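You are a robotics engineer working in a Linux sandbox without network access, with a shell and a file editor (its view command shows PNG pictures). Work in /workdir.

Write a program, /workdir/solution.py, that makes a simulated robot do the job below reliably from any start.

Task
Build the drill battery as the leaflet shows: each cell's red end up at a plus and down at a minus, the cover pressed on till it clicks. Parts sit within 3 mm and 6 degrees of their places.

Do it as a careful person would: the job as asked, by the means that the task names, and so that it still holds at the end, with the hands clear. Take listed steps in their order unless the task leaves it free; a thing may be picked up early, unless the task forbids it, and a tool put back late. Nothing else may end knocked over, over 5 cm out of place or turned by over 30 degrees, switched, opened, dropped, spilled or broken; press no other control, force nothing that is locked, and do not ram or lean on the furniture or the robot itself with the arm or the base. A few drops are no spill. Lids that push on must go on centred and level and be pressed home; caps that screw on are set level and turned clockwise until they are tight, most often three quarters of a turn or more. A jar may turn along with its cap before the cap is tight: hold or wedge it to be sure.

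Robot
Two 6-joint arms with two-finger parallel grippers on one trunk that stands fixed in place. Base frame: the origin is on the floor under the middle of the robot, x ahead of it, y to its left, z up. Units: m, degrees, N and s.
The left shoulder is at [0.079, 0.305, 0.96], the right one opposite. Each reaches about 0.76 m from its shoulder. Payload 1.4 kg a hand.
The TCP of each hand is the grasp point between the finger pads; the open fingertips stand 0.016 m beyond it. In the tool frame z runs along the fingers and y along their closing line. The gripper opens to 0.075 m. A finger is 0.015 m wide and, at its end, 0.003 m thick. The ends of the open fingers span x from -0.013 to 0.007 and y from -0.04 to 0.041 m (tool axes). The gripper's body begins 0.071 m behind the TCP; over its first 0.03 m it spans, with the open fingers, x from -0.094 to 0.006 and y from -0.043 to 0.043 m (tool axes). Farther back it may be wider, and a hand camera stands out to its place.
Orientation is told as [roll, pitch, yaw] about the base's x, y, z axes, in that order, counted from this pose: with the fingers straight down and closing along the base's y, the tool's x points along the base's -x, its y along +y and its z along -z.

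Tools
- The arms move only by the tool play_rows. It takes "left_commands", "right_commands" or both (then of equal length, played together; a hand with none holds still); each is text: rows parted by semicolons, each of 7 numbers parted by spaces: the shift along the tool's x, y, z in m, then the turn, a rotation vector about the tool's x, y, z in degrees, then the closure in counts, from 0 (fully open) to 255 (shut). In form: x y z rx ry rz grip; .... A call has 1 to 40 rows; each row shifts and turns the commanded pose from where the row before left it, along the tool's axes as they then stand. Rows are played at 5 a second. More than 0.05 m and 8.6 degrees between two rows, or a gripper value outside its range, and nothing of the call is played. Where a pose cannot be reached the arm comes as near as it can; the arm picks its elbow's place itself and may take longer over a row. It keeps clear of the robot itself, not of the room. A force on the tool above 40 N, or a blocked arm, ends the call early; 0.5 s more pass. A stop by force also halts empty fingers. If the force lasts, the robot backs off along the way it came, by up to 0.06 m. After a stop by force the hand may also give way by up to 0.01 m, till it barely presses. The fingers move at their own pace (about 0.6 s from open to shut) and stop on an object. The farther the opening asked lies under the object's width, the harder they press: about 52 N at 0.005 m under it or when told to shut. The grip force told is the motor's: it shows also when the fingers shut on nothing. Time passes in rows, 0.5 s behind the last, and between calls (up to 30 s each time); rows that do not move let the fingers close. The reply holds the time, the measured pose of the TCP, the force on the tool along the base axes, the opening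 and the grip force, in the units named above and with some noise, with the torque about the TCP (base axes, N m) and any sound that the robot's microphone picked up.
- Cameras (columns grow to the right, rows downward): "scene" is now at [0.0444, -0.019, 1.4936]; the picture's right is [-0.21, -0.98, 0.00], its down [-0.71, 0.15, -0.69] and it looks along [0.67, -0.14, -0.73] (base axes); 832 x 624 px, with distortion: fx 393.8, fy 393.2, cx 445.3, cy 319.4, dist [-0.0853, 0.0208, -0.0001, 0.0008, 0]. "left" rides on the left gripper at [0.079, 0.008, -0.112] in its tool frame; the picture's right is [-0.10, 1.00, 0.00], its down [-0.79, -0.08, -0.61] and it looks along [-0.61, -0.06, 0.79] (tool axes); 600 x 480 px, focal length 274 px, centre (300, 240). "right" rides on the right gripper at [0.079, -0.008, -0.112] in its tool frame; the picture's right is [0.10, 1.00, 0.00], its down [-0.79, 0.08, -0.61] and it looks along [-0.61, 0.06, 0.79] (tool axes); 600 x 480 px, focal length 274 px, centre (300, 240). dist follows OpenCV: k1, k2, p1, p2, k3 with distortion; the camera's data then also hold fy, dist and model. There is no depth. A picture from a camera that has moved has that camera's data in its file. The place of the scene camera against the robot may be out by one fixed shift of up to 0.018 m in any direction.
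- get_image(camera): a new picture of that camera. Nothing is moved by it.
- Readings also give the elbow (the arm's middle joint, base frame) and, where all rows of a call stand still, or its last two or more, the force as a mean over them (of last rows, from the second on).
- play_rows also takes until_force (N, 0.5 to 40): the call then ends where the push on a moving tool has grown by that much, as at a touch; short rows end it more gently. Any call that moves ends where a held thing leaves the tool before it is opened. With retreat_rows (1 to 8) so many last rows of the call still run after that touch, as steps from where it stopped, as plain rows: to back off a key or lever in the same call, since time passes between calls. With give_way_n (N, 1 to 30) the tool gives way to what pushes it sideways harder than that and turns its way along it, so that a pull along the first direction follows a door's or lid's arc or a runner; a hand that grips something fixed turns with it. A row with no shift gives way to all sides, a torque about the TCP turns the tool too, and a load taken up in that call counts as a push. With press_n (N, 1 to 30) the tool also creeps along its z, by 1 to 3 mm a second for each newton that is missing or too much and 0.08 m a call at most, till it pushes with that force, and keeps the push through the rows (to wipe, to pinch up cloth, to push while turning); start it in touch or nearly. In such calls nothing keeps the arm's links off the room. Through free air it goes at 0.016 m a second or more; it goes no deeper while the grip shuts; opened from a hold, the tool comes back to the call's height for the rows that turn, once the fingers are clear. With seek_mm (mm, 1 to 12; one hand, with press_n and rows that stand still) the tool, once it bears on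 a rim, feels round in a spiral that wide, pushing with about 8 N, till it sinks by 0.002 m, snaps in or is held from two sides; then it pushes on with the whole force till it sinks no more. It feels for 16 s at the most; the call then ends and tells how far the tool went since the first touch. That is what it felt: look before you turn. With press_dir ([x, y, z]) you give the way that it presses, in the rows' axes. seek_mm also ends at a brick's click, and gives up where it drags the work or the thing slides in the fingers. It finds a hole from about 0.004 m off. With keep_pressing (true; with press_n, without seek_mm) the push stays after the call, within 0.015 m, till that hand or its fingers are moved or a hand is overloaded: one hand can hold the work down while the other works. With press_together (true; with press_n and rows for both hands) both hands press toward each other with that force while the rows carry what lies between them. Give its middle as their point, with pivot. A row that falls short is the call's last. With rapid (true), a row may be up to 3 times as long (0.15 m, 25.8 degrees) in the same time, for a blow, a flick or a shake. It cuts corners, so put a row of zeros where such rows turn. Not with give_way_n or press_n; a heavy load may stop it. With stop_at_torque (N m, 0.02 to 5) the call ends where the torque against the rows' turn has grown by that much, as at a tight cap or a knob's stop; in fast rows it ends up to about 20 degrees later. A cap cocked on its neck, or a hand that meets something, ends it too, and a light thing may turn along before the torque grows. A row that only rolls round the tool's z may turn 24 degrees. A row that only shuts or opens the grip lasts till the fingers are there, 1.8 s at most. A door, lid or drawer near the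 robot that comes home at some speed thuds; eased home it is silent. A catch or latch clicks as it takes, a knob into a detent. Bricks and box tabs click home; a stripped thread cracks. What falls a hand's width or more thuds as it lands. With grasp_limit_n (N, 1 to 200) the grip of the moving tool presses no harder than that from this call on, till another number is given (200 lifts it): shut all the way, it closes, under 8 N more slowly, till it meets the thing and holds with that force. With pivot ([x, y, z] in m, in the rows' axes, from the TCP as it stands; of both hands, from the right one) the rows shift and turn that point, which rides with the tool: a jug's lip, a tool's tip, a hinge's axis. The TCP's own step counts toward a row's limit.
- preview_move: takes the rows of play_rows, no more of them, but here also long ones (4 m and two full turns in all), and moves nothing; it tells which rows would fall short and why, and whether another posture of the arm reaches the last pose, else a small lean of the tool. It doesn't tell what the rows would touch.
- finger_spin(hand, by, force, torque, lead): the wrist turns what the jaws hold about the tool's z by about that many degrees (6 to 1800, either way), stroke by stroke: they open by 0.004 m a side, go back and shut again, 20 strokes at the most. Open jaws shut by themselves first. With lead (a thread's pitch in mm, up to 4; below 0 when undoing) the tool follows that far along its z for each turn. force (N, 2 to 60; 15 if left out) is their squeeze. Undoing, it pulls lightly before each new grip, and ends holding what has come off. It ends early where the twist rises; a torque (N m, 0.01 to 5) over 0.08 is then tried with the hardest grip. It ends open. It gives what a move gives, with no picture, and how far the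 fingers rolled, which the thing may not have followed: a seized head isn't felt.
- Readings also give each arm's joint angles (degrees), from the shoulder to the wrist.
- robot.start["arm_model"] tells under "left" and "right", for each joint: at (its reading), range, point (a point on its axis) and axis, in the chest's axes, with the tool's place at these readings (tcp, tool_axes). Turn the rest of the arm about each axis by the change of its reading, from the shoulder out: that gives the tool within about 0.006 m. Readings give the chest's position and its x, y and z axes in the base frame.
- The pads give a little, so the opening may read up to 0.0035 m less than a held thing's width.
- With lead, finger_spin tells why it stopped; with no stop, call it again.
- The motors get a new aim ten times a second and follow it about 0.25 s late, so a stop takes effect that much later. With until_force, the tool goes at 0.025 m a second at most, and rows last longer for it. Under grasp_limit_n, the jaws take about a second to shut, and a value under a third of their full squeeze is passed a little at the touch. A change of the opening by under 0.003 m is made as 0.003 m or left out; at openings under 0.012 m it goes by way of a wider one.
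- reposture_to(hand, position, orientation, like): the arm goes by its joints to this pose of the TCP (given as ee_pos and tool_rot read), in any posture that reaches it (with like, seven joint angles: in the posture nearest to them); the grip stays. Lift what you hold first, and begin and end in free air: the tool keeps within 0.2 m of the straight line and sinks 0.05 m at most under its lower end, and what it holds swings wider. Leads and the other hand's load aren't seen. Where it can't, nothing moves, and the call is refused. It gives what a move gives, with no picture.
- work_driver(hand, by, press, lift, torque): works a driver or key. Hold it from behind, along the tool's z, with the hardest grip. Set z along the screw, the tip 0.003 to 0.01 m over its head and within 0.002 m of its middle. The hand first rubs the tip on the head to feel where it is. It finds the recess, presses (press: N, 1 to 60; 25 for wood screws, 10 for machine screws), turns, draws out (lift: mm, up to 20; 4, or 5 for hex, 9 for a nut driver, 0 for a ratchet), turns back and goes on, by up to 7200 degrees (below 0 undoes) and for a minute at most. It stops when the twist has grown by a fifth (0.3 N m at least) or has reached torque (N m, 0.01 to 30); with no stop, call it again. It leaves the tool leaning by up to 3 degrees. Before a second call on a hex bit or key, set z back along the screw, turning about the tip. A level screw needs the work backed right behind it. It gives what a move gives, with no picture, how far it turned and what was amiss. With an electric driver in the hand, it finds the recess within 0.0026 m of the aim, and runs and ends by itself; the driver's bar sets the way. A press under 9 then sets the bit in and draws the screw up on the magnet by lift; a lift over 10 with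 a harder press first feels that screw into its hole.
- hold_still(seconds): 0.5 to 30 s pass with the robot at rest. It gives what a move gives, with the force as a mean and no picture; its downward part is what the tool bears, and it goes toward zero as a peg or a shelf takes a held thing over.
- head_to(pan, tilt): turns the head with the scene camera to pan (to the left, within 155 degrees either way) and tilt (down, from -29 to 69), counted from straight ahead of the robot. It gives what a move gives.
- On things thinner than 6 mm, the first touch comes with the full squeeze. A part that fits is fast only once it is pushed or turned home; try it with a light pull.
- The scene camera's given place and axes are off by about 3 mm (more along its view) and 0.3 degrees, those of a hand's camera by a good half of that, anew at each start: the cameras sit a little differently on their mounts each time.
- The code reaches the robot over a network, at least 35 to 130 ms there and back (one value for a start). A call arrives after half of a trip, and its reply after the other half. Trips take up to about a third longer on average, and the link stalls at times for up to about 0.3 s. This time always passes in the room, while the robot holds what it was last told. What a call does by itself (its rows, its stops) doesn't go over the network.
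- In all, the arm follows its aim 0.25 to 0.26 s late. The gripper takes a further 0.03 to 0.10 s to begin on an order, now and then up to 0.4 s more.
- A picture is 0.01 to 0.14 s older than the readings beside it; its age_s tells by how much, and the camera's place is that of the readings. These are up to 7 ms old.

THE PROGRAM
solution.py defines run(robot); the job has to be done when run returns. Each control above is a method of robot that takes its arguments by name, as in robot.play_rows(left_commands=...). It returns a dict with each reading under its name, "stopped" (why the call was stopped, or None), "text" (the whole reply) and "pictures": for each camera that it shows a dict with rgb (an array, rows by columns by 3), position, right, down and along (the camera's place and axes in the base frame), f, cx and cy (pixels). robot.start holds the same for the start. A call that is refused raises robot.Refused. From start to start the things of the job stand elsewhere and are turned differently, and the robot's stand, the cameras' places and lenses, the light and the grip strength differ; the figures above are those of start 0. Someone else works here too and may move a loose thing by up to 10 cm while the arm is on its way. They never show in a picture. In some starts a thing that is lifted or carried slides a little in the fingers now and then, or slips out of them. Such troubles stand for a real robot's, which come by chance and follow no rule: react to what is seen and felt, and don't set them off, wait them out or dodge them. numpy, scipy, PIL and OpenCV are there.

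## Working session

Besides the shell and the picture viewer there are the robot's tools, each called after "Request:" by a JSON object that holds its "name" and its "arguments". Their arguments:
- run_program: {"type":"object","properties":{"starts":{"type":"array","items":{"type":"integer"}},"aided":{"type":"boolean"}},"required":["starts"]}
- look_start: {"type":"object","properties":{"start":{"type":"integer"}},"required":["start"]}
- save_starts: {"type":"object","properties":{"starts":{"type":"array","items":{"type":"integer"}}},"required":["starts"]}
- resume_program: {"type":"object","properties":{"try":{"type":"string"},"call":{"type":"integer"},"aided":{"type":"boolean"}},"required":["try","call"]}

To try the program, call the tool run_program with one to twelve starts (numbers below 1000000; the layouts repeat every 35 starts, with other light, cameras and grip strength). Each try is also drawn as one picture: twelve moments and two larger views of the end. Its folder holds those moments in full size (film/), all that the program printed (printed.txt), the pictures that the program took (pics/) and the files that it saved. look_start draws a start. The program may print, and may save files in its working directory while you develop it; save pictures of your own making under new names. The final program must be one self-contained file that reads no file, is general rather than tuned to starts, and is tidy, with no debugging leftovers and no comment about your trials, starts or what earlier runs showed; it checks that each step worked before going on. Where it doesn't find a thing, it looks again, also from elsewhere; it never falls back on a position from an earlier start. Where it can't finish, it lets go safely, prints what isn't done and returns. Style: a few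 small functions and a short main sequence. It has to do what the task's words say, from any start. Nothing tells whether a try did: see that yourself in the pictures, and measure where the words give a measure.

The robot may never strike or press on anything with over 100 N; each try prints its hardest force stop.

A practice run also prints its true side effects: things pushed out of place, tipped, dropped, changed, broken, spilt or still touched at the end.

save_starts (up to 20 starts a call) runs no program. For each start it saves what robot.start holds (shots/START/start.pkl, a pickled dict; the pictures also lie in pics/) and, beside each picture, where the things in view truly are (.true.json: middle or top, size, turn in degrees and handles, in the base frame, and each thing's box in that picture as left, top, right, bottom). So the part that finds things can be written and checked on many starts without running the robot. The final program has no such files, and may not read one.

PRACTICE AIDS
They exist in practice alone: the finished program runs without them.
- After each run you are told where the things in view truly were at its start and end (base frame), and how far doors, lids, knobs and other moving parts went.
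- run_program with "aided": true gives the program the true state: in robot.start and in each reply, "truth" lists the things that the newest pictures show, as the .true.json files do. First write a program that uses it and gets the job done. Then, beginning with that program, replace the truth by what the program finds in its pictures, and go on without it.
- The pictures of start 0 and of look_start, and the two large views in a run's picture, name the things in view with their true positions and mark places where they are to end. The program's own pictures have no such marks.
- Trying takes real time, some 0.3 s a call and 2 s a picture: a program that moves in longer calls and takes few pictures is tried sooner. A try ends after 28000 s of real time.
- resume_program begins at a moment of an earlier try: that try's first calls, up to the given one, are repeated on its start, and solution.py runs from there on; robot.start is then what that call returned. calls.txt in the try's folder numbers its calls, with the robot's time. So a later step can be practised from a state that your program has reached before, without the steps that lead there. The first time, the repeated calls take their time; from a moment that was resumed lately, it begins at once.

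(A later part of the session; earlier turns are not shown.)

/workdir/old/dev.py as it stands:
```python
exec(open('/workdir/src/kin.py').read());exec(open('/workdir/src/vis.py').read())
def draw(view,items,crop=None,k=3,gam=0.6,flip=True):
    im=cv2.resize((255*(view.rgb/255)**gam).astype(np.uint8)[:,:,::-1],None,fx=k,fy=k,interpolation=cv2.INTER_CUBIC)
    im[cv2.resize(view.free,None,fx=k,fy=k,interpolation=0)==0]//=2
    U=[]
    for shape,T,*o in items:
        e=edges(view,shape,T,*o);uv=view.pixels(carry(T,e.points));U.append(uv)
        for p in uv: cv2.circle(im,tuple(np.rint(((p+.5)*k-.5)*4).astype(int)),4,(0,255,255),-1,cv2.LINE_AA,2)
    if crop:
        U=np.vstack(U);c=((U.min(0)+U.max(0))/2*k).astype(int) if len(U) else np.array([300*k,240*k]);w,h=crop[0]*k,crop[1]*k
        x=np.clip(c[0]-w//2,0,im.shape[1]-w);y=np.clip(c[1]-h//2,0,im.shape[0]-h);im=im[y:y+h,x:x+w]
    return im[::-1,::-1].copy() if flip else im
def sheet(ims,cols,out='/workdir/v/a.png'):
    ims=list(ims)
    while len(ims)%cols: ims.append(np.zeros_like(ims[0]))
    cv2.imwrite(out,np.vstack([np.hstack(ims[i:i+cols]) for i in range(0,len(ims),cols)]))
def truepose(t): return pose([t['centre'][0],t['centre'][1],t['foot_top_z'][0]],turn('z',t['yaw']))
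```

```bash
cd /workdir && cat parts/f_plan.py parts/z_debug.py; cat sm.sh; cat build.py
```

```text
# ---------------------------------------------------------------- planning grips and ways

Grip = namedtuple("Grip", "grasps costs width opening")
Plan = namedtuple("Plan", "cost arm grip grasp start goal")
NO_PLAN = Plan(np.inf, None, None, None, None, None)

TILTS = np.r_[-45:55:5, 55:66:2.5]
SPINS = np.arange(0, 360, 15)
LIFT = 0.06
TIPS = shift(z=-0.008)


def grip_at(x, z, heading, width, opening):
    """Tool poses in a part's frame, from above at every tilt, with the fingers' ends on a point of the part."""
    grasps = shift(x / 1000, 0, z / 1000) @ turn("z", heading) @ turn("y", -TILTS) @ DOWN @ TIPS
    return Grip(grasps, ((TILTS - 10) / 35) ** 2 + 0.7 * (width < 0.01), width, opening)


GRIPS = {
    CASE.name: [grip_at(0, 19, heading, 0.060, 0.075) for heading in (0, 180)]
    + [grip_at(x, 45, heading, width, 0.032) for x, width in ((-68, 0.008), (68, 0.005)) for heading in SPINS[::2]],
    BOARD.name: [grip_at(-25, 36, heading, 0.021, 0.044) for heading in (90, 270)],
    COVER.name: [grip_at(-25, 52, heading, 0.032, 0.054) for heading in (90, 270)],
}
STANDING_CELL_GRIPS = [grip_at(0, 38, 0, 0.022, 0.046)]
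FALLEN_CELL_GRIPS = STANDING_CELL_GRIPS + [
    Grip(CENTRE @ turn("y", np.arange(0, 360, 10)) @ TIPS, np.ones(36), 0.022, 0.046),
    Grip(CENTRE @ turn("x", np.array([90, -90])) @ TIPS, np.ones(2), CELL_LENGTH, 0.064)]


def hand_balls(width):
    """Centres (tool frame) and radii of balls that stand for the hand."""
    fingers_ = [a + share * (b - a) for f in fingers(width) for a, b in f[[(0, 4), (1, 5), (2, 9), (3, 10)], :]
                for share in (0, 0.12, 0.3, 0.6, 1)]
    body = list(product((-0.094, -0.042, 0.01), (-0.046 - width / 2, -0.03, 0.03, 0.046 + width / 2), [-0.071]))
    bulk = [(0.079, 0, -0.112), (0.04, 0, -0.125), (-0.044, 0, -0.13), (-0.044, 0, -0.19)]
    return np.vstack([fingers_, body, bulk]), np.r_[np.zeros(len(fingers_) + len(body)), 0.018, 0.02, 0.05, 0.05]


def clearance(tools, width, solids, load=()):
    """The least gap between the hand (with the load's points) and the solids or the bench, for each tool pose.

    Low down, where a cell block may stand, the gap to the bench counts for less; fingertips may just brush it.
    """
    centres, radii = hand_balls(width)
    points = carry(tools, np.vstack([centres, *load]))
    radii = np.pad(radii, (0, points.shape[-2] - len(radii)))
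    gaps = points[..., 2] - radii - BENCH
    gaps = np.maximum(gaps - BLOCK_HEIGHT, 0.25 * gaps + 0.0015 * (radii == 0))
    for solid in solids:
        near = distance(tools[..., :3, 3], solid) < 0.2
        gaps[near] = np.minimum(gaps[near], distance(points[near], solid) - radii)
    return gaps.min(-1)


def strain(arm, tools, slack):
    """How near tool poses bring the joints to their limits; infinite beyond them."""
    q = arm.joints(tools)
    room = np.minimum(q - LOWEST, HIGHEST - q) + slack
    twisted = 0.4 * ((q[..., 4] - 90) / 90) ** 2 + 0.2 * (q[..., 5] / 110) ** 2
    stretched = ((55 - q[..., 2]).clip(0) / 22) ** 2
    shunned = sum(0.7 * np.exp(-(norm(q - posture, axis=-1) / 25) ** 2) for posture in arm.shunned)
    return np.where(room.min(-1) > 0, np.exp(-room / 8).sum(-1) + twisted + stretched + shunned, np.inf)


def stance_cost(arm, tools, rise, width, solids, slack=0):
    """The cost of coming down from rise above each tool pose; slack forgives so many degrees and millimetres."""
    cost = np.maximum(strain(arm, tools, slack), strain(arm, shift(z=rise) @ tools, slack))
    able = np.isfinite(cost)
    if solids and able.any():
        gap = np.min([clearance(shift(z=z) @ tools[able], width, solids) for z in (0, 0.02, rise)], 0) + slack / 1000
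        cost[able] += np.where(gap > 0.001, 3 * np.exp(-gap / 0.005), np.inf)
    return cost


def spun(kind, poses):
    """The poses, and for a cell also each of them turned about its own axis."""
    return (np.reshape(poses, (-1, 1, 4, 4)) @ turn("z", SPINS if kind in CELLS else np.zeros(1))).reshape(-1, 4, 4)


def plan_transfers(arms, kind, start, goals, rise, solids):
    """For each goal, the cheapest arm and grip that take a part there from start."""
    starts, ends = spun(kind, start), spun(kind, goals)
    grips = GRIPS.get(kind.name, STANDING_CELL_GRIPS if upright(start) and upright(goals[0]) else FALLEN_CELL_GRIPS)
    plans = [NO_PLAN] * len(goals)
    for arm, grip in product(arms, grips):
        taking = stance_cost(arm, starts[:, None] @ grip.grasps, LIFT, grip.opening, solids) + grip.costs
        able = np.isfinite(taking.min(0))
        if not able.any():
            continue
        taking, grasps = taking[:, able], grip.grasps[able]
        total = stance_cost(arm, ends[:, None] @ grasps, rise, grip.width + 0.01, solids) + taking.min(0)
        for n, table in enumerate(np.split(total, len(goals))):
            spin, k = np.unravel_index(table.argmin(), table.shape)
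            if table[spin, k] < plans[n].cost:
                first, last = starts[taking[:, k].argmin()], ends[n * len(starts) + spin]
                plans[n] = Plan(table[spin, k], arm, grip, grasps[k], first, last)
    return plans


def costs(plans):
    return np.array([plan.cost for plan in plans])


def plan_relay(arms, cell, goal, rise, stands, solids):
    """The first leg of a cell's best way to the goal.

    That way is straight, or stands the cell on one of the stands first; a fallen one may be laid there before that.
    """
    def legs(start, goals, rise=LIFT):
        return plan_transfers(arms, cell.kind, start, goals, rise, solids)

    plans = legs(cell.pose, [goal], rise) if upright(cell.pose) else [NO_PLAN]
    if plans[0].cost < 3.3 or not len(stands):
        return plans[0]
    onward = costs([legs(stand, [goal], rise)[0] for stand in stands])
    plans += legs(cell.pose, stands)
    rest = np.r_[0.5 * plans[0].cost, onward]
    if not upright(cell.pose):
        stand = stands[onward.argmin()]
        beds = stands[::len(stands) // 5 + 1, None] @ turn("z", SPINS[::2]) @ LYING
        plans += legs(cell.pose, np.vstack(beds))
        rest = np.r_[rest, onward.min() + 0.5 * costs(legs(stand, np.vstack(beds)))]
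    return plans[np.argmin(0.5 * costs(plans) + rest)]
import pickle as _pickle
_LOG=[];_TXT=[]
np.set_printoptions(precision=2,suppress=True,linewidth=200)
def mm(T):
    t=twist(T);return np.r_[t[:3]*1000,np.degrees(t[3:])].round(1)
_ROBOT=[None,0,0.]
def note(*a):
    with open('notes.txt','a') as f: print('[%d %.0f]'%(_ROBOT[1],_ROBOT[2]),*a,file=f)
def trace(kind,arm,*a):
    r=arm.reply
    if kind=='play':
        _LOG.append((kind,arm.side,arm.q.copy(),a[0].copy(),r[arm.side+'_contact_force'],r[arm.side+'_wrist_torque'],r.get(arm.side+'_mean force'),_ROBOT[1]))
        extra=[l for l in r['text'].split('\n') if not l.startswith(("clock","left_","right_","chest","head ","left joints","right joints"))]
        if extra or r['stopped']: note('TEXT',r['stopped'],extra)
    else: _LOG.append((kind,arm.side,arm.bias.copy(),*a,_ROBOT[1]))
def _plain(x):
    if isinstance(x,Kind): return x.name
    if isinstance(x,Thing): return dict(kind=x.kind.name,pose=x.pose,parts=_plain(x.parts))
    if isinstance(x,Arm): return dict(side=x.side,q=x.q.copy(),aim=x.aim.copy(),errors=x.errors.copy(),mount=x.mount,width=x.width,bias=x.bias.copy())
    if isinstance(x,(tuple,list)): return [_plain(y) for y in x]
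    return x.copy() if isinstance(x,np.ndarray) else x
def keep(*a): _LOG.append((*_plain(a),_ROBOT[1]))
class _Spy:
    def __init__(s,r): s.r=r;s.start=r.start;s.Refused=r.Refused;s.truth=r.start.get('truth')
    def __getattr__(s,n):
        def call(**k):
            _ROBOT[1]+=1
            r=getattr(s.r,n)(**k);_ROBOT[2]=r.get('clock',_ROBOT[2])
            if n=='get_image':
                s.truth=r.get('truth');p=dict(r['pictures'][k['camera']])
                _LOG.append(('pic',k['camera'],p,s.truth,_ROBOT[1]))
            return r
        return call
_run=run
def run(robot):
    _ROBOT[0]=_Spy(robot)
    try: _run(_ROBOT[0])
    finally:
        for k,l in enumerate(_LOG):
            if l[0]=='pic': l[2]['rgb']=cv2.imencode('.png',np.ascontiguousarray(l[2]['rgb']))[1]
        _pickle.dump(_LOG,open('log.pkl','wb'))
#!/bin/bash
# summary of runs
for d in "$@"; do echo "== $d: $(tail -1 $d/calls.txt) blocked $(grep -c BLOCKED $d/notes.txt) ok $(grep -c ' OK ' $d/notes.txt) inspects $(grep -c inspect $d/notes.txt)"; grep -E "SETBACK|admit|wide|swung" $d/notes.txt | cut -c1-150 | head -${N:-12}; cat $d/printed.txt | tail -5; done
import glob,sys,re
final='final' in sys.argv
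extra=[a for a in sys.argv[1:] if a.endswith('.py')]
files=sorted(glob.glob('/workdir/parts/[a-y]_*.py'))+extra+([] if final else ['/workdir/parts/z_debug.py'])
text='\n\n'.join(open(f).read() for f in files)
if final: text=''.join(l for l in text.splitlines(True) if '#DBG' not in l)
open('/workdir/solution.py','w').write(text);compile(text,'solution.py','exec');print(len(text.splitlines()),'lines')
```

```bash
cd /workdir && cat parts/g_job.py
```

```text
# ---------------------------------------------------------------- the job

# How a part goes in: from where the case is looked at (away from the camera, above the seat), the edges to be passed
# (height above the seat, play), and how much each of the six ways to miss counts.
Fitting = namedtuple("Fitting", "lookouts edges weights")
CELL_FITTING = Fitting([(0, 0.07)], [(0.043, 2.0), (0.0258, 0.8)], (1000, 1000, 250, 25, 25, 2))
FITTINGS = {
    BOARD.name: Fitting([(0.02, 0.05)], [(0.009, 0.8)], (1000, 1000, 250, 20, 40, 68)),
    COVER.name: Fitting([(0.035, 0.095), (0, 0.085)], [(0.0394, 0.9), (0.0264, 1.5), (0.008, 0.8)],
                        (800, 800, 250, 30, 40, 55)),
}
HOVER, SINK = 0.005, 0.01
DITHER = np.array([(-1, 0), (-2, 0), (0, 0), (-1.5, 1), (-1.5, -1), (-3, 0), (1, 0), (-0.5, 1.5), (-0.5, -1.5)]) / 1000
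GRASP_WEIGHTS = np.diag([500, 700, 500, 25, 25, 25])
HEAD_POSES = [(0, 56), (-15, 52), (15, 52), (0, 64)]
OVER_CASE = box((-85, 85), (-38, 38), (0, 100))

BOARD_SEAT, COVER_SEAT = shift(z=FLOOR + CELL_LENGTH), shift(z=LEDGE)
STEPS = [(PLUS_CELL if plus else MINUS_CELL, shift(x / 1000, y / 1000, FLOOR)) for x, y, plus in ROWS[0] + ROWS[1]]
STEPS += [(BOARD, BOARD_SEAT), (COVER, COVER_SEAT)]


def way_in(kind, seat):
    """The lowest pose to which the hand takes a part, and how far it comes down to it."""
    lookouts, edges, _ = FITTINGS.get(kind.name, CELL_FITTING)
    lowest = edges[-1][0] - SINK
    return seat @ shift(z=lowest), lookouts[-1][1] - lowest


class Job:
    def __init__(self, robot):
        self.robot = robot
        self.arms = [Arm(robot, side) for side in ("left", "right")]
        self.case, self.board, self.cover = Thing(CASE), Thing(BOARD), Thing(COVER)
        self.things, self.head_poses = [], cycle(HEAD_POSES)

    def solids(self, *left_out):
        return [PLATFORM] + [solid for thing in self.things if thing not in left_out for solid in thing.hull(thing.pose)]

    def loose(self, *kinds):
        return [thing for thing in self.things if thing.kind in kinds]

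    def busy(self):
        return [arm for arm in self.arms if arm.load]

    def missing(self, things):
        """How many parts are neither among the things, nor in a hand, nor fitted."""
        kinds = [thing.kind for thing in things + [arm.load for arm in self.busy()]]
        kinds += [kind for kind, _ in self.case.parts]
        return max(10 - sum(kind in CELLS for kind in kinds), 0) + sum(kind not in kinds for kind in (CASE, BOARD, COVER))

    # ------------------------------------------------------------ moving

    def travel(self, arm, goal):
        """Swings the arm to joint angles, arching as high as it takes to clear everything."""
        count = int(np.abs((goal - arm.q) * [1.5, 1.5, 1.5, 1, 1, 1]).max() / 5) + 3
        share = (1 - np.cos(np.linspace(0, np.pi, count + 1)[1:, None])) / 2
        for arch in (0, 3, 6, 10, 15, 22, 30):
            path = arm.q + share * (goal - arm.q) - arch * np.sin(np.pi * share) ** 0.6 * [0, 1, 0, -0.7, 0, 0]
            path = path.clip(LOWEST - 2, HIGHEST + 2)
            gaps = clearance(arm.tool(np.vstack([arm.q, path])), arm.width, self.solids(), arm.cargo())
            if gaps.min() > min(0.02, gaps[0] - 0.002, gaps[-1] - 0.002):
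                break
        note("travel", arm.side, "arch", arch, "gap %.3f" % gaps.min(), goal.round())  #DBG
        arm.follow(path)

    def park(self, arms):
        for arm in arms:
            if np.abs(arm.q - PARKED).max() > 8:
                self.travel(arm, PARKED)

    def go(self, arm, goal):
        self.park([other for other in self.arms if other is not arm])
        self.travel(arm, arm.joints(goal))

    # ------------------------------------------------------------ looking

    def survey(self):
        """Charts the bench with the head, from one side after another till no part is missing."""
        self.park(self.arms)
        taken = [kind for kind, _ in self.case.parts] + [arm.load.kind for arm in self.busy()]
        parts, charts = [part for part in (self.case, self.board, self.cover) if part.kind not in taken], []
        for pan, tilt in islice(self.head_poses, len(HEAD_POSES)):
            self.robot.head_to(pan=pan, tilt=tilt)
            view = View(self.robot.get_image(camera="scene")["pictures"]["scene"])
            for arm in self.arms:
                view = view.without(arm.tool(), arm.cargo())
            charts.append(chart(view, parts))
            note("survey", self.missing(charts[-1]), [(t.kind.name[-6:], (t.pose[:2, 3] * 1000).round().tolist()) for t in charts[-1]])  #DBG
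            if not self.missing(charts[-1]):
                break
        self.things = min(charts, key=self.missing)
        if self.case.pose is None:
            raise Setback("the case is not found")
        if self.case in parts and self.case not in self.things:
            self.things.append(self.case)

    def sight(self, arm, view, thing, span=24, sway=0.1):
        """Finds a thing that is not held in the hand's picture, renews its pose, and learns from it."""
        round_, prior = thing.kind in CELLS, inv(view.pose) @ thing.pose
        view = view.without(view.pose @ inv(arm.eye()), fingers(arm.width) + [PALM] + arm.cargo())
        if round_:
            fit = find_cell(view, thing, span, placed(self.case.shape(), inv(view.pose) @ self.case.pose))
        else:
            fit = find_part(view, thing, span, sway)
        keep("sight", thing, arm, np.packbits(view.free), fit, fit, prior)  #DBG
        note("sight", thing.kind.name[-6:], "%.2f" % fit.score, mm(inv(prior) @ fit.pose))  #DBG
        if fit.score < 0.3:
            raise Setback("the %s is not where it was" % thing.kind.name)
        if upright(thing.pose) and thing.pose[2, 3] < BENCH + 0.015 and (upright(inv(prior) @ fit.pose) or not round_):
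            known, across = (thing.pose, 1) if thing.charted is None else (thing.charted, 0.005)
            spread = [across, across] + ([0.004, 0.05, 0.05, 9] if round_ else [0.001, 0.015, 0.015, 8 * across])
            height = BENCH + (0.003 if thing is self.case else 0.002 * round_)
            arm.sightings.append((arm.q, fit.pose, level(known, height), spread))
            arm.calibrate()
        thing.pose = arm.tool() @ arm.eye() @ fit.pose
        if round_:
            thing.pose = at_rest(thing.pose)

    def in_hand(self, arm, view, give=0.0004):
        """Finds the held thing in the hand's picture; returns its pose in the camera's frame."""
        thing, prior = arm.load, inv(arm.eye()) @ arm.held
        others = [] if thing is self.case else placed(self.case.shape(), inv(view.pose) @ self.case.pose)
        if thing.kind in CELLS:
            fit = find_held_cell(view, thing, prior, give, others)
        else:
            view = view.without(arm.tool(), fingers(arm.width) + [PALM])
            rough = match(view, thing.shape(), [prior], 20, 3)[0]
            fit = refine(view, thing.shape(), rough.pose, prior, (0.02, 0.02, 0.02, 0.1, 0.1, 0.1), others)
        keep("held", thing, arm, np.packbits(view.free), fit, fit, prior)  #DBG
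        note("held", thing.kind.name[-6:], "%.2f" % fit.score, mm(inv(prior) @ fit.pose))  #DBG
        if fit.score < 0.15:
            raise Setback("the %s is not seen in the hand" % thing.kind.name)
        arm.held = arm.eye() @ fit.pose
        return fit.pose

    def take_aim(self, arm, sway=0.002):
        """Finds the held part and the case in one picture."""
        view = arm.look()
        found = self.in_hand(arm, view)
        if arm.load.kind in CELLS:
            arm.centrings.append(found @ [0, 0, 0.038, 1])
        self.sight(arm, view, self.case, 18, sway)
        arm.held = arm.eye() @ found

    def look_over(self, thing, arms):
        """Takes a picture of a thing from above, with the arm that gets there best; returns both, if there is one."""
        tools = shift(*thing.pose[:2, 3], BENCH + 0.125) @ turn("z", SPINS)[:, None] @ turn("y", -TILTS) @ DOWN
        cost = np.array([stance_cost(arm, tools, 0.02, WIDEST, self.solids()) + (TILTS / 35) ** 2 for arm in arms])
        if not np.isfinite(cost).any():
            return []
        n, spin, tilt = np.unravel_index(cost.argmin(), cost.shape)
        arms[n].set_opening(arms[n].width if arms[n].load else WIDEST)
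        self.go(arms[n], tools[spin, tilt])
        return [(arms[n], arms[n].look())]

    def get_bearings(self):
        """Looks at the case and at one more part with each hand, to learn how far the arms' readings are off."""
        for arm in self.arms:
            parts = sorted(self.loose(BOARD, COVER), key=lambda part: apart(part.pose, arm.tool(PARKED)))
            for thing in parts[:1] + [self.case]:
                for _, view in self.look_over(thing, [arm]):
                    self.sight(arm, view, thing, span=60)
            note("errors", arm.side, arm.errors * np.repeat([1, 1000], 6))  #DBG

    def search(self, kind, seat):
        """Looks with a hand for what the head has missed: at the next seat, and on and round the larger parts."""
        for part in [self.case] + self.loose(COVER, BOARD):
            if self.busy() or not self.missing(self.things):
                return
            for arm, view in self.look_over(part, self.arms):
                with suppress(Setback):
                    self.sight(arm, view, part, span=40)
                view.pose = arm.tool() @ arm.eye()
                bare = view.without(self.case.pose, [carry(T, corners(k.hull)) for k, T in self.case.parts])
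                guesses = [Thing(kind, self.case.pose @ seat)] * (part is self.case and not self.accounted(kind))
                guesses += [Thing(PLUS_CELL, shift(*view.on_level(uv, BENCH + 0.035)) @ inv(CENTRE))
                            for uv in green_blots(bare, 60)]
                for guess in guesses:
                    with suppress(Setback):
                        self.admit(arm, view, guess, part, kind, seat)

    def accounted(self, kind):
        return kind not in CELLS and bool(self.loose(kind))

    def admit(self, arm, view, guess, near, kind, seat):
        """Enters a guessed thing as fitted or as loose, if it is there and not yet known."""
        def known():
            cells = [cell.middle() for cell in self.loose(*CELLS)]
            cells += [(self.case.pose @ T @ CENTRE)[:3, 3] for k, T in self.case.parts]
            return guess.kind in CELLS and any(norm(middle - guess.middle()) < 0.018 for middle in cells)

        if apart(guess.pose, near.pose) > 0.14 or not self.missing(self.things):
            return
        self.sight(arm, view, guess)
        view.pose = arm.tool() @ arm.eye()
        note("admit", guess.kind.name, mm(inv(self.case.pose @ seat) @ guess.pose), known())  #DBG
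        if known():
            return
        if guess.kind in CELLS:
            guess.turn_to(kind)
        if guess.kind is kind and kind is not COVER and upright(guess.pose) and norm((guess.pose - self.case.pose @ seat)[:3, 3]) < 0.005:
            self.case.parts.append((kind, seat))
        else:
            self.things.append(guess)

    # ------------------------------------------------------------ handling

    def approach(self, thing, plan):
        """Brings the open hand down towards a thing, looking twice; tells whether it lies as the plan assumed."""
        arm = plan.arm
        note("== take", thing.kind.name, arm.side, "cost %.1f" % plan.cost, plan.grip.width, "tilt %.0f" % (180 - lean_of(plan.grasp)), mm(plan.start), mm(plan.goal))  #DBG
        if thing.kind in CELLS:
            thing.pose = plan.start
        arm.set_opening(plan.grip.opening)
        self.go(arm, shift(z=LIFT) @ thing.pose @ plan.grasp)
        self.sight(arm, arm.look(), thing, span=40)
        if lean_of(inv(plan.start) @ thing.pose) < 12:
            arm.glide(shift(z=0.028) @ thing.pose @ plan.grasp)
            self.sight(arm, arm.look(), thing)
        return lean_of(inv(plan.start) @ thing.pose) < 12

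    def take(self, thing, plan):
        """Grips a thing that the hand has approached, and lifts it."""
        arm, goal = plan.arm, thing.pose @ plan.grasp
        arm.glide(goal, 0.008)
        note("reach", mm(inv(goal) @ arm.tool()))  #DBG
        if (arm.tool() - goal)[2, 3] < 0.006:
            arm.settle(goal, np.eye(4), GRASP_WEIGHTS, 1.5)
        elif upright(thing.pose):
            raise Setback("the fingers do not get down to the %s" % thing.kind.name)
        held = inv(arm.tool()) @ thing.pose
        note("grasp", mm(inv(plan.grasp) @ inv(held)))  #DBG
        arm.grip(0)
        note("width", arm.width)  #DBG
        thing.charted = None
        if abs(arm.width - plan.grip.width) > 0.004:
            arm.grip(plan.grip.opening)
            raise Setback("the fingers missed the %s" % thing.kind.name)
        arm.load, arm.held = thing, held
        self.things.remove(thing)
        arm.rise(LIFT)
        self.in_hand(arm, arm.look(), give=0.01)

    def best_goal(self, arm, goals, rise):
        """The goal, however a cell is spun, that the arm reaches best with its load; or None."""
        goals = spun(arm.load.kind, goals)
        cost = stance_cost(arm, goals @ inv(arm.held), rise, arm.width + 0.01, self.solids(), slack=2)
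        return goals[cost.argmin()] if np.isfinite(cost).any() else None

    def release(self, arm):
        arm.load.pose, arm.load = arm.tool() @ arm.held, None
        arm.grip(arm.width + 0.011)
        arm.rise(0.04)

    def set_down(self, arm, goal):
        self.go(arm, shift(z=LIFT) @ goal @ inv(arm.held))
        self.in_hand(arm, arm.look())
        arm.glide(shift(z=0.012) @ goal @ inv(arm.held))
        arm.settle(shift(z=0.012) @ goal, arm.held, 0.7 * GRASP_WEIGHTS, 1.5)
        arm.glide(shift(z=-0.004) @ goal @ inv(arm.held), 0.004, free=False)
        note("set down", mm(inv(goal) @ arm.tool() @ arm.held))  #DBG
        self.things.append(arm.load)
        self.release(arm)

    def line_up(self, arm, crossing, weights, play):
        """Brings the held part to where a dip will carry it through the crossing, a pose in the case's frame."""
        arc, up = arm.arc()[0], np.eye(6)[2]
        hover = crossing @ untwist(HOVER * arc)
        weights = np.diag(weights) @ (np.eye(6) - np.outer(arc - up, up))
        if abs((self.case.pose @ hover - arm.tool() @ arm.held)[2, 3]) > 0.004:
            arm.glide(self.case.pose @ hover @ inv(arm.held), 0.008, free=False)
        for look in range(3):
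            self.take_aim(arm)
            note("aim", mm(inv(self.case.pose @ hover) @ arm.tool() @ arm.held))  #DBG
            if not arm.settle(self.case.pose @ hover, arm.held, weights, play * (1 + 0.3 * look)):
                break

    def lower(self, arm, seat):
        """Lowers the held part past one edge after another; where it catches, lifts it and aims a little differently."""
        def place(away, aside, above):
            return seat @ shift(*away * ahead + aside * np.cross([0, 0, 1], ahead) + [0, 0, above])

        def height():
            return (inv(self.case.pose @ seat) @ arm.tool() @ arm.held)[2, 3]

        lookouts, edges, weights = FITTINGS.get(arm.load.kind.name, CELL_FITTING)
        ahead = unit((inv(arm.held) @ arm.eye())[:3, 3] * [-1, -1, 0])
        for (away, above), sway in zip(lookouts, (0.1, 0.002)):
            self.go(arm, self.case.pose @ place(away, 0, above) @ inv(arm.held))
            self.take_aim(arm, sway)
        for edge, play in edges:
            for away, aside in DITHER * (1 if arm.load.kind in CELLS else 0.6) + (arm.load.kind not in CELLS) * np.array([0.0004, 0]):
                self.line_up(arm, place(away, aside, edge), weights, play)
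                keep("hover", edge, arm, seat, self.case.pose, away, aside)  #DBG
                arm.dip(height() - edge + 0.002)
                note("dip", mm(inv(self.case.pose @ seat) @ arm.tool() @ arm.held))  #DBG
                arm.rise(edge - SINK - height(), 0.004)
                note("edge", edge, "OK" if height() < edge - 0.004 else "BLOCKED", mm(inv(self.case.pose @ seat) @ arm.tool() @ arm.held), arm.reply[arm.side + "_contact_force"])  #DBG
                keep("sunk", edge, arm, height())  #DBG
                if height() < edge - 0.004:
                    break
            else:
                raise Setback("the %s does not go in" % arm.load.kind.name)

    def press_home(self, arm):
        """Bears down on the middle of the held cover, harder each time, till it clicks."""
        for force in (16, 24, 31, 36):
            with suppress(Setback):
                arm.push(carry(arm.held, [(0, 0, 0.02)])[0], force)
            note("push", force, mm(inv(self.case.pose @ COVER_SEAT) @ arm.tool() @ arm.held), arm.reply[arm.side + "_contact_force"], arm.reply[arm.side + "_wrist_torque"])  #DBG
            if "snap" in arm.heard or "click" in arm.heard:
                return
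        raise Setback("the cover does not click")

    def inspect(self, arm, kind, seat):
        """Checks that a part just let go sits in its place."""
        view, without = arm.look(), self.case.shape()
        self.case.parts.append((kind, seat))
        with suppress(Setback):
            self.sight(arm, view, self.case, 18)
        view, case = view.without(arm.tool(), fingers(arm.width) + [PALM]), inv(arm.tool() @ arm.eye()) @ self.case.pose
        points = carry(seat, corners([rod(0, 0, (30, 43), 22)] if kind in CELLS else kind.hull))
        shapes = [self.case.shape(), without, without + placed(kind.shape, seat @ shift(z=0.012))]
        scores = [likeness(view, shape, case, points) for shape in shapes]
        note("inspect", kind.name[-6:], np.round(scores, 2))  #DBG
        if np.argmax(scores):
            self.case.parts.pop()
            raise Setback("the %s does not sit in its place" % kind.name)

    def mat_spots(self, kind):
        """Poses in which a part would stand firmly on the mat."""
        mat = self.loose(MAT)[0]
        if kind in CELLS:
            spots = mat.pose @ shift(*np.array(list(product(np.arange(-2, 3) * 0.028, np.arange(-4, 5) * 0.027))).T, 0.003)
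            room = np.min([distance(spots[:, :3, 3], solid) for solid in self.solids()], 0)
            return spots[room > 0.035]
        places = shift(*np.array(list(product((-0.04, -0.018, 0.005), np.arange(-2, 3) * 0.03))).T, 0.003)
        spots = (mat.pose @ places[:, None] @ turn("z", SPINS)).reshape(-1, 4, 4)
        return spots[self.on_mat(spots)]

    def on_mat(self, poses):
        feet = carry(inv(self.loose(MAT)[0].pose) @ poses, list(product((-0.055, 0.055), (-0.015, 0.015), [0])))
        return (np.abs(feet[..., :2]) < (0.075, 0.13)).all((-1, -2))

    def put_aside(self, arm):
        """Stands a held cell on the mat, and puts any other part where it was taken from."""
        goal = self.best_goal(arm, self.mat_spots(arm.load.kind), LIFT) if arm.load.kind in CELLS else None
        self.set_down(arm, arm.load.pose if goal is None else goal)

    def choose(self, kind, goal, rise):
        """The part to fetch next, and the first leg of its way.

        A cell that has fallen on the case comes first, then one that stands the right way up, then one that lies.
        """
        def rank(thing):
            outside = distance(carry(inv(self.case.pose), [thing.middle()])[0], OVER_CASE) > 0
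            return outside, round(lean_of(thing.pose) / 90)

        def plan(thing):
            return plan_transfers(self.arms, kind, thing.pose, [goal], rise, self.solids(thing))[0]

        for cell in self.loose(*CELLS) * (kind in CELLS):
            cell.turn_to(kind)
        if not self.loose(kind):
            raise Setback("no %s is found" % kind.name)
        first = min(map(rank, self.loose(kind)))
        thing = min([thing for thing in self.loose(kind) if rank(thing) == first], key=lambda thing: plan(thing).cost)
        if kind in CELLS:
            return thing, plan_relay(self.arms, thing, goal, rise, self.mat_spots(kind), self.solids(thing))
        return thing, plan(thing)

    def fetch(self, kind, seat):
        """Picks up a part of the kind in a grip that takes it to the seat, by way of the mat if need be."""
        for _ in range(8):
            goal, rise = way_in(kind, self.case.pose @ seat)
            thing, plan = self.choose(kind, goal, rise)
            if not plan.arm:
                for arm, view in self.look_over(thing, self.arms):
                    self.sight(arm, view, thing, span=60)
            elif self.approach(thing, plan):
                self.take(thing, plan)
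                if apart(plan.goal, goal) < 0.001:
                    return plan.arm
                self.set_down(plan.arm, plan.goal)
        raise Setback("the %s cannot be fetched" % kind.name)

    # ------------------------------------------------------------ the steps

    def place_case(self):
        """Stands the case on the mat where the hands can best fit all the parts."""
        case = self.case
        for arm in self.busy():
            self.put_aside(arm)
        spots = np.vstack([[case.pose], self.mat_spots(CASE)])
        moves = plan_transfers(self.arms, CASE, case.pose, spots, LIFT, self.solids(case))
        cost = np.r_[1.5 * (not self.on_mat(case.pose)), 1 + 0.5 * costs(moves[1:])]
        for part in self.loose(BOARD, COVER):
            goals, rise = way_in(part.kind, spots @ (BOARD_SEAT if part is self.board else COVER_SEAT))
            solids = self.solids(part, case, *self.loose(*CELLS))
            cost += costs(plan_transfers(self.arms, part.kind, part.pose, goals, rise, solids)).clip(0, 20)
        places, index = np.unique(spots[:, :3, 3] + [0, 0, 0.02], axis=0, return_inverse=True)
        for cell in self.loose(*CELLS):
            cost += 0.3 * costs(plan_transfers(self.arms, cell.kind, cell.pose, shift(*places.T), 0.05, [])).clip(0, 5)[index]
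        if cost.argmin():
            plan = moves[cost.argmin()]
            if not self.approach(case, plan):
                raise Setback("the case does not stand level")
            self.take(case, plan)
            self.set_down(plan.arm, plan.goal)
            self.survey()

    def fit(self, step):
        """Fetches the part for one of the steps and seats it in the case."""
        kind, seat = STEPS[step]
        self.search(kind, seat)
        if len(self.case.parts) > step:
            return
        arm = self.busy()[0] if self.busy() else self.fetch(kind, seat)
        goal = self.best_goal(arm, *way_in(kind, self.case.pose @ seat))
        if goal is None:
            raise Setback("the %s cannot be brought to its place in this grip" % kind.name)
        seat = seat @ turn("z", yaw_of(inv(self.case.pose @ seat) @ goal))
        arm.heard, self.case.charted = "", None
        self.lower(arm, seat)
        if kind is COVER:
            self.press_home(arm)
        self.release(arm)
        self.inspect(arm, kind, seat)

    def recover(self, regrip):
        """Backs the hands off and charts the bench anew; with regrip, also puts down what they hold."""
        for arm in self.arms:
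            if np.abs(arm.q - PARKED).max() > 8:
                arm.shunned.append(arm.q)
                arm.rise(max(0, BENCH + 0.13 - arm.tool()[2, 3]))
            if arm.width < 0.002:
                arm.load = None
        self.survey()
        for arm in self.busy() * regrip:
            self.put_aside(arm)

    def attempt(self, step, *arguments):
        """Carries out a step, and after a setback recovers and tries it again."""
        for count in range(10):
            try:
                if count:
                    self.recover(regrip=count % 2 == 0)
                return step(*arguments)
            except (Setback, self.robot.Refused) as setback:
                note("SETBACK", setback)  #DBG
                trouble = setback
        raise Setback(trouble)

    def give_up(self, trouble):
        """Puts down what the hands hold, takes them away and tells what is left to do."""
        with suppress(Setback, self.robot.Refused):
            self.recover(regrip=True)
            self.park(self.arms)
        left = Counter(kind.name for kind, _ in STEPS[len(self.case.parts):])
        print("Stopped because %s. Still to be fitted: %s." % (trouble, dict(left) or "nothing"))


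def run(robot):
    job = Job(robot)
    try:
        job.attempt(job.survey)
        job.attempt(job.get_bearings)
        job.attempt(job.place_case)
        for step in range(len(STEPS)):
            job.attempt(job.fit, step)
        job.attempt(job.park, job.arms)
    except Setback as trouble:
        job.give_up(trouble)
```

```bash
cd /workdir && cat dev.py && cat t9.py && cat t27.py && cat t26.py && ls runs | tail -30 && head -c 6000 runs/018_start3/notes.txt
```

```text
import pickle,sys,glob,os,json,time
for _f in sorted(glob.glob('/workdir/parts/[a-y]_*.py')): exec(compile(open(_f).read(),_f,'exec'))
np.set_printoptions(precision=4,suppress=True,linewidth=170)
def draw(view,items,crop=None,k=3,gam=0.6,flip=True,gap=0.002):
    im=cv2.resize((255*(view.rgb/255)**gam).astype(np.uint8)[:,:,::-1],None,fx=k,fy=k,interpolation=cv2.INTER_CUBIC)
    m=cv2.resize(view.free,None,fx=k,fy=k,interpolation=0)==0
    im[m]=im[m]*[1,.7,.7]
    U=[]
    for shape,T,*o in items:
        e=visible_edges(view,shape,T,o[0] if o else (),gap);uv=view.pixels(carry(T,e.points));U.append(uv)
        for p in uv: cv2.circle(im,tuple(np.rint(((p+.5)*k-.5)*4).astype(int)),3 if k>1 else 1,(0,255,255),-1,cv2.LINE_AA,2)
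    if crop:
        U=np.vstack(U) if U else [];c=((U.min(0)+U.max(0))/2*k).astype(int) if len(U) else np.array([300*k,240*k],int);w,h=int(crop[0]*k),int(crop[1]*k)
        x=np.clip(c[0]-w//2,0,im.shape[1]-w);y=np.clip(c[1]-h//2,0,im.shape[0]-h);im=im[y:y+h,x:x+w]
    return im[::-1,::-1].copy() if flip else im
def label(im,t): cv2.putText(im,str(t),(4,16),0,0.5,(0,255,255),1,cv2.LINE_AA);return im
def sheet(ims,cols,out='/workdir/v/a.png'):
    ims=list(ims)
    while len(ims)%cols: ims.append(np.zeros_like(ims[0]))
    cv2.imwrite(out,np.vstack([np.hstack(ims[i:i+cols]) for i in range(0,len(ims),cols)]))
def truepose(t): return shift(t['centre'][0],t['centre'][1],t['foot_top_z'][0])@turn('z',t['yaw'] if t['name']!='battery cell' else 0)
def readpose(r,side): return pose(r[side+'_ee_pos'],Rotation.from_euler('xyz',r[side+'_tool_rot'],degrees=True))@DOWN
def mm(T): t=twist(T);return np.r_[t[:3]*1000,np.degrees(t[3:])].round(1)
def load(d):
    L=pickle.load(open(d+'/log.pkl','rb'))
    for l in L:
        if l[0]=='pic': l[2]['rgb']=cv2.imdecode(l[2]['rgb'],1)
    return L
def surveys(): return sorted(glob.glob('/workdir/runs/008_*')+glob.glob('/workdir/runs/009_*'),key=lambda d:int(d.split('start')[1]))
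class FakeRobot:
    def __init__(s,k=0): s.start=pickle.load(open(f'/workdir/shots/{k}/start.pkl','rb'))
KINDS={k.name:k for k in (CASE,BOARD,COVER,MAT,LEAFLET,PLUS_CELL,MINUS_CELL)}
def tilt_of(p): return round(float(np.degrees(np.arccos(-p.grasp[2,2]))*np.sign(-p.grasp[2,0] or 1)*-1))
def note(*a): pass
def keep(*a): pass
def trace(*a): pass
def fits(L,tags=('sight','held')):
    out=[];pic=None
    for l in L:
        if l[0]=='pic': pic=l
        if l[0] in tags:
            out.append(dict(tag=l[0],thing=l[1],arm=l[2],free=l[3],fit=Fit(*l[4]),rough=Fit(*l[5]),prior=l[6],call=l[-1],pic=pic[2],truth=pic[3]))
    return out
def view_of(f):
    v=View(f['pic']);v.free=np.unpackbits(f['free']).reshape(v.free.shape);return v
def thing_of(f):
    t=Thing(KINDS[f['thing']['kind']],f['thing']['pose']);t.parts=[(KINDS[k],s) for k,s in f['thing']['parts']];return t
from dev import *
# t9.py RUN:call ... ; draws logged fits
ims=[];Ls={}
for a in sys.argv[1:]:
    if a.startswith('runs'): r=a;Ls.setdefault(r,fits(load(r)));continue
    c=int(a);G=[f for f in Ls[r] if f['call']==c];v=view_of(G[0])
    items=[(thing_of(f).shape(),f['fit'].pose) for f in G]
    ims.append(label(draw(v,items[:1] if os.environ.get('ONE') else items,(210,200) if os.environ.get('ONE') else (320,240),3 if os.environ.get('ONE') else 2),c))
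sheet(ims,2)
from dev import *
ims=[]
for a in sys.argv[1:]:
    if a.startswith('runs'): L=load(a);continue
    c,*xy=a.split(',');l=[l for l in L if l[0]=='pic' and l[-1]==int(c)][0];v=View(l[2])
    im=(255*(v.rgb/255)**0.7).astype(np.uint8)[:,:,::-1]
    if l[1]=='scene':
        u,w=v.pixels(carry(inv(v.pose),[(int(xy[0])/1e3,int(xy[1])/1e3,0.76)]))[0].astype(int)
        im=cv2.resize(im[w-40:w+40,u-53:u+53],(426,320),interpolation=cv2.INTER_CUBIC)
    else: im=cv2.resize(im[80:400,87:513][::-1,::-1],(426,320))
    ims.append(label(im.copy(),a))
sheet(ims,3)
import pickle,sys
L=pickle.load(open(sys.argv[1]+'/log.pkl','rb'));a,b=map(int,sys.argv[2:4]);names=sys.argv[4].split(',')
prev={}
for l in L:
    if l[0]=='pic' and a<=l[-1]<=b and l[3]:
        s=[(t['name'][-5:],[round(1000*x) for x in t['centre']],t['yaw'],t['tilt']) for t in l[3] if any(n in t['name'] for n in names) and not(t['name'].endswith('cell') and t['tilt'] in(0,180) and t['centre'][2]<0.7685 and 'all' not in names)]
        print(l[-1],l[1],s)
009_start18
009_start19
010_start8
011_start8
012_start3
012_start8
013_start8
014_start18
014_start2
014_start5
014_start8
015_start17
016_start0
016_start1
016_start10
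016_start11
016_start13
016_start17
016_start18
016_start3
016_start4
016_start6
016_start7
016_start9
017_start10
017_start17
017_start18
017_start3
018_start17
018_start3
[0 0] travel left arch 0 gap 0.108 [-50.  -5. 103.  72.  90.   0.]
[1 3] travel right arch 0 gap 0.110 [-50.  -5. 103.  72.  90.   0.]
[4 10] chart case 0.86 [591.9  -9.9 743.    0.    0.  110. ]
[4 10] chart link board 0.87 [436.4  70.1 740.    0.    0.   79.7]
[4 10] chart cover 0.76 [ 428.8 -149.1  740.    -0.    -0.   -93.7]
[4 10] survey 0 [('case', [592.0, -10.0]), (' board', [436.0, 70.0]), ('cover', [429.0, -149.0]), ('eaflet', [696.0, -58.0]), ('mat', [565.0, -62.0]), ('end up', [747.0, 238.0]), ('end up', [647.0, 130.0]), ('d down', [564.0, -288.0]), ('end up', [555.0, -343.0]), ('d down', [523.0, 202.0]), ('d down', [523.0, 148.0]), ('d down', [504.0, -279.0]), ('d down', [487.0, -387.0]), ('end up', [490.0, 323.0]), ('end up', [396.0, -296.0])]
[4 10] travel left arch 0 gap 0.059 [31. 42. 73. 55. 90.  1.]
[6 22] wide 0.2512776553630829 0.5641395449638367 [ 73.9  31.6   0.    0.    0.  -10.1]
[6 22] rough 0.70
[6 22] sight  board 0.53 [76.1 36.1  1.5  0.7  2.1 -1.8]
[6 22] travel left arch 0 gap 0.046 [30. 55. 54. 37. 88. -0.]
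[8 25] rough 0.70
[8 25] sight case 0.36 [-10.4 -16.9   9.1 -12.2   4.4  -0.3]
[8 25] errors left [  0.05   0.62   0.04   1.36   2.05   0.62  17.24 -16.54  -1.62   0.04  -0.06  -0.07]
[8 25] travel left arch 0 gap 0.062 [-50.  -5. 103.  72.  90.   0.]
[9 33] travel right arch 0 gap 0.049 [22. 37. 82. 57. 91.  7.]
[11 38] rough 0.73
[11 38] sight cover 0.89 [ 2.9 -6.8  0.   0.3 -0.1 -4.5]
[11 38] travel right arch 0 gap 0.044 [28. 53. 61. 26. 90.  1.]
[13 41] rough 0.76
[13 41] sight case 0.37 [ 1.9 -4.7  1.6 -4.1 -3.2 -0.4]
[13 41] errors right [ 0.12  0.08 -0.04  0.1  -0.42 -2.31  6.85  2.15  0.28 -0.13  0.    0.01]
[13 41] == take case right cost 1.3 0.008 tilt 25 [595.5  -6.2 745.6  -9.  -14.3 109.2] [547.5 -31.8 743.    0.    0.   -0.2]
[13 41] travel right arch 0 gap 0.043 [ 19.  56.  53.  43.  68. -55.]
[15 46] rough 0.72
[15 46] sight case 0.23 [ 1.4 -0.  -4.5  3.5 -1.8  3.6]
[15 46] SETBACK the case is not where it was
[16 48] travel right arch 0 gap 0.048 [-50.  -5. 103.  72.  90.   0.]
[19 57] chart case 0.87 [592.6 -10.2 743.    0.    0.  112.8]
[19 57] chart link board 0.88 [422.7 163.1 740.    0.    0.   80.2]
[19 57] chart cover 0.72 [ 429.6 -147.6  740.    -0.    -0.   -96.3]
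[19 57] survey 0 [('case', [593.0, -10.0]), (' board', [423.0, 163.0]), ('cover', [430.0, -148.0]), ('eaflet', [860.0, 66.0]), ('mat', [566.0, -67.0]), ('end up', [749.0, 239.0]), ('d down', [564.0, -287.0]), ('end up', [557.0, -343.0]), ('end up', [649.0, 130.0]), ('d down', [487.0, -387.0]), ('d down', [504.0, -277.0]), ('d down', [524.0, 147.0]), ('d down', [524.0, 202.0]), ('end up', [396.0, -297.0]), ('end up', [490.0, 323.0])]
[19 57] == take case right cost 1.5 0.008 tilt 35 [592.6 -10.2 743.    0.    0.  112.8] [547.9 -97.6 743.    0.    0.   45.7]
[19 57] travel right arch 0 gap 0.040 [22. 56. 54. 34. 90.  2.]
[21 71] rough 0.86
[21 71] sight case 0.71 [ 1.4 -1.7  2.9 -0.6 -0.8 -2.6]
[23 73] rough 0.86
[23 73] sight case 0.69 [ 0.1  0.4  0.3 -0.7  0.3 -0.1]
[24 75] reach [-3.  -1.4 -0.5 -0.1 -0.1  0.1]
[25 76] grasp [ 0.5 -1.8 -1.4 -0.3  0.8  0.1]
[26 77] width 0.0069
[28 79] held case 0.73 [-1.8 -1.4  0.3  0.5 -0.2 -0.1]
[28 79] travel right arch 0 gap 0.028 [ 27.  36.  87.  43. 123.  72.]
[30 84] held case 0.72 [ 0.1 -0.  -0.1  0.  -0.1  0.1]
[33 88] set down [-4.3  0.  -0.9  0.3  0.6 -0.2]
[35 91] travel right arch 0 gap 0.020 [-50.  -5. 103.  72.  90.   0.]
[38 98] chart case 0.79 [546.5 -98.7 743.    0.    0.   46.8]
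[38 98] chart link board 0.87 [421.8 160.7 740.    0.    0.   80. ]
[38 98] chart cover 0.76 [ 429.7 -149.8  740.    -0.    -0.   -93.6]
[38 98] survey 0 [('case', [546.0, -99.0]), (' board', [422.0, 161.0]), ('cover', [430.0, -150.0]), ('eaflet', [692.0, -61.0]), ('mat', [566.0, -61.0]), ('end up', [748.0, 238.0]), ('end up', [646.0, 129.0]), ('d down', [525.0, 201.0]), ('end up', [489.0, 322.0]), ('d down', [523.0, 146.0]), ('d down', [564.0, -288.0]), ('end up', [555.0, -344.0]), ('d down', [504.0, -280.0]), ('d down', [488.0, -388.0]), ('end up', [396.0, -297.0])]
[38 98] == take cell with its red end down right cost 0.6 0.022 tilt 10 [ 487.5 -388.3  742.     0.     0.   -15. ] [ 503.2 -126.7  762.8    0.     0.    76.8]
[38 98] travel right arch 0 gap 0.046 [-13.  39.  82.  49.  91.   6.]
[40 109] free 0.43 against 0.49, lean 2
[40 109] sight d down 0.49 [-2.8 -0.1  4.2 -0.   0.  -0. ]
[42 112] free 0.45 against 0.54, lean 1
[42 112] sight d down 0.54 [-0.7 -0.   0.6 -0.   0.   0. ]
[43 116] reach [-3.1 -0.1 -0.9 -0.  -0.5  0.2]
[44 117] grasp [-1.1 -0.2 -1.7  0.   0.   0.2]
[45 118] width 0.0211
[47 119] held d down 0.56 [ 2.3 -0.2 -2.1  0.1  0.2 -0. ]
[47 119] travel right arch 3 gap 0.019 [ 22.  46.  64.  61.  84. -35.]
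[49 125] held d down 0.43 [ 0.   0.1  0.   0.2 -0.2 -0. ]
[49 125] rough 0.75
[49 125] sight case 0.79 [ 0.6  3.8 -0.9  1.   0.3 -1.1]
[51 127] held d down 0.46 [ 0.   0.   0.   0.1 -0.  -0. ]
[51 127] rough 0.84
[51 127] sight case 0.80 [-0.6 -2.1  0.6 -0.   0.  -0.1]
[51 127] aim [-0.1 -0.7 -1.7 -0.3 -0.1  0.2]
[52 129] dip [-1.8 -0.1 40.1 -0.  -0.1  0.2]
[53 130] edge 0.043 OK [ 0.4 -1.8 32.9 -0.2 -0.3  0.2] [1.3, 0.5, 2.9]
[54 130] held d down 0.47 [-0.  -0.  -0.   0.1  0.  -0. ]
[54 130] rough 0.84
[54 130] sight case 0.81 [-0.3 -0.5 -0.1  0.   0.   0. ]
[54 130] aim [ 0.2 -0.2  2.2  0.3  0.3  0.2]
[56 132] held d down 0.46 [ 0.   0.  -0.   0.1  0.1 -0. ]
[56 132] rough 0.83
[56 132] sight case 0.79 [ 0.3 -0.1  0.4 -0.   0.  -0.2]
[56 132] aim [ 0.4 -0.9  1.6  0.4  0.1  1.7]
[57 134] dip [-2.7  0.1 20.8  0.8  0.7  1.7]
[58 135] edge 0.0258 OK [-1.9 -0.3 14.8  0.8  0.7  1.7] [0.6, 0.4, 3.2]
[61 138] rough 0.85
[61 138] sight case 0.77 [-1.6  0.5 -0.8  0.   0.1  0.1]
[61 138] inspect d down [0.87 0.11 0.48]
[61 138] == take cell with its red end up right cost 0.4 0.022 tilt 15 [ 396.1 -297.1  742.    -0.     0.     0. ] [ 518.4 -108.   762.6    0.3    0.4   45.5]
[61 138] travel right arch 0 gap 0.041 [ -0.  14. 11
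```

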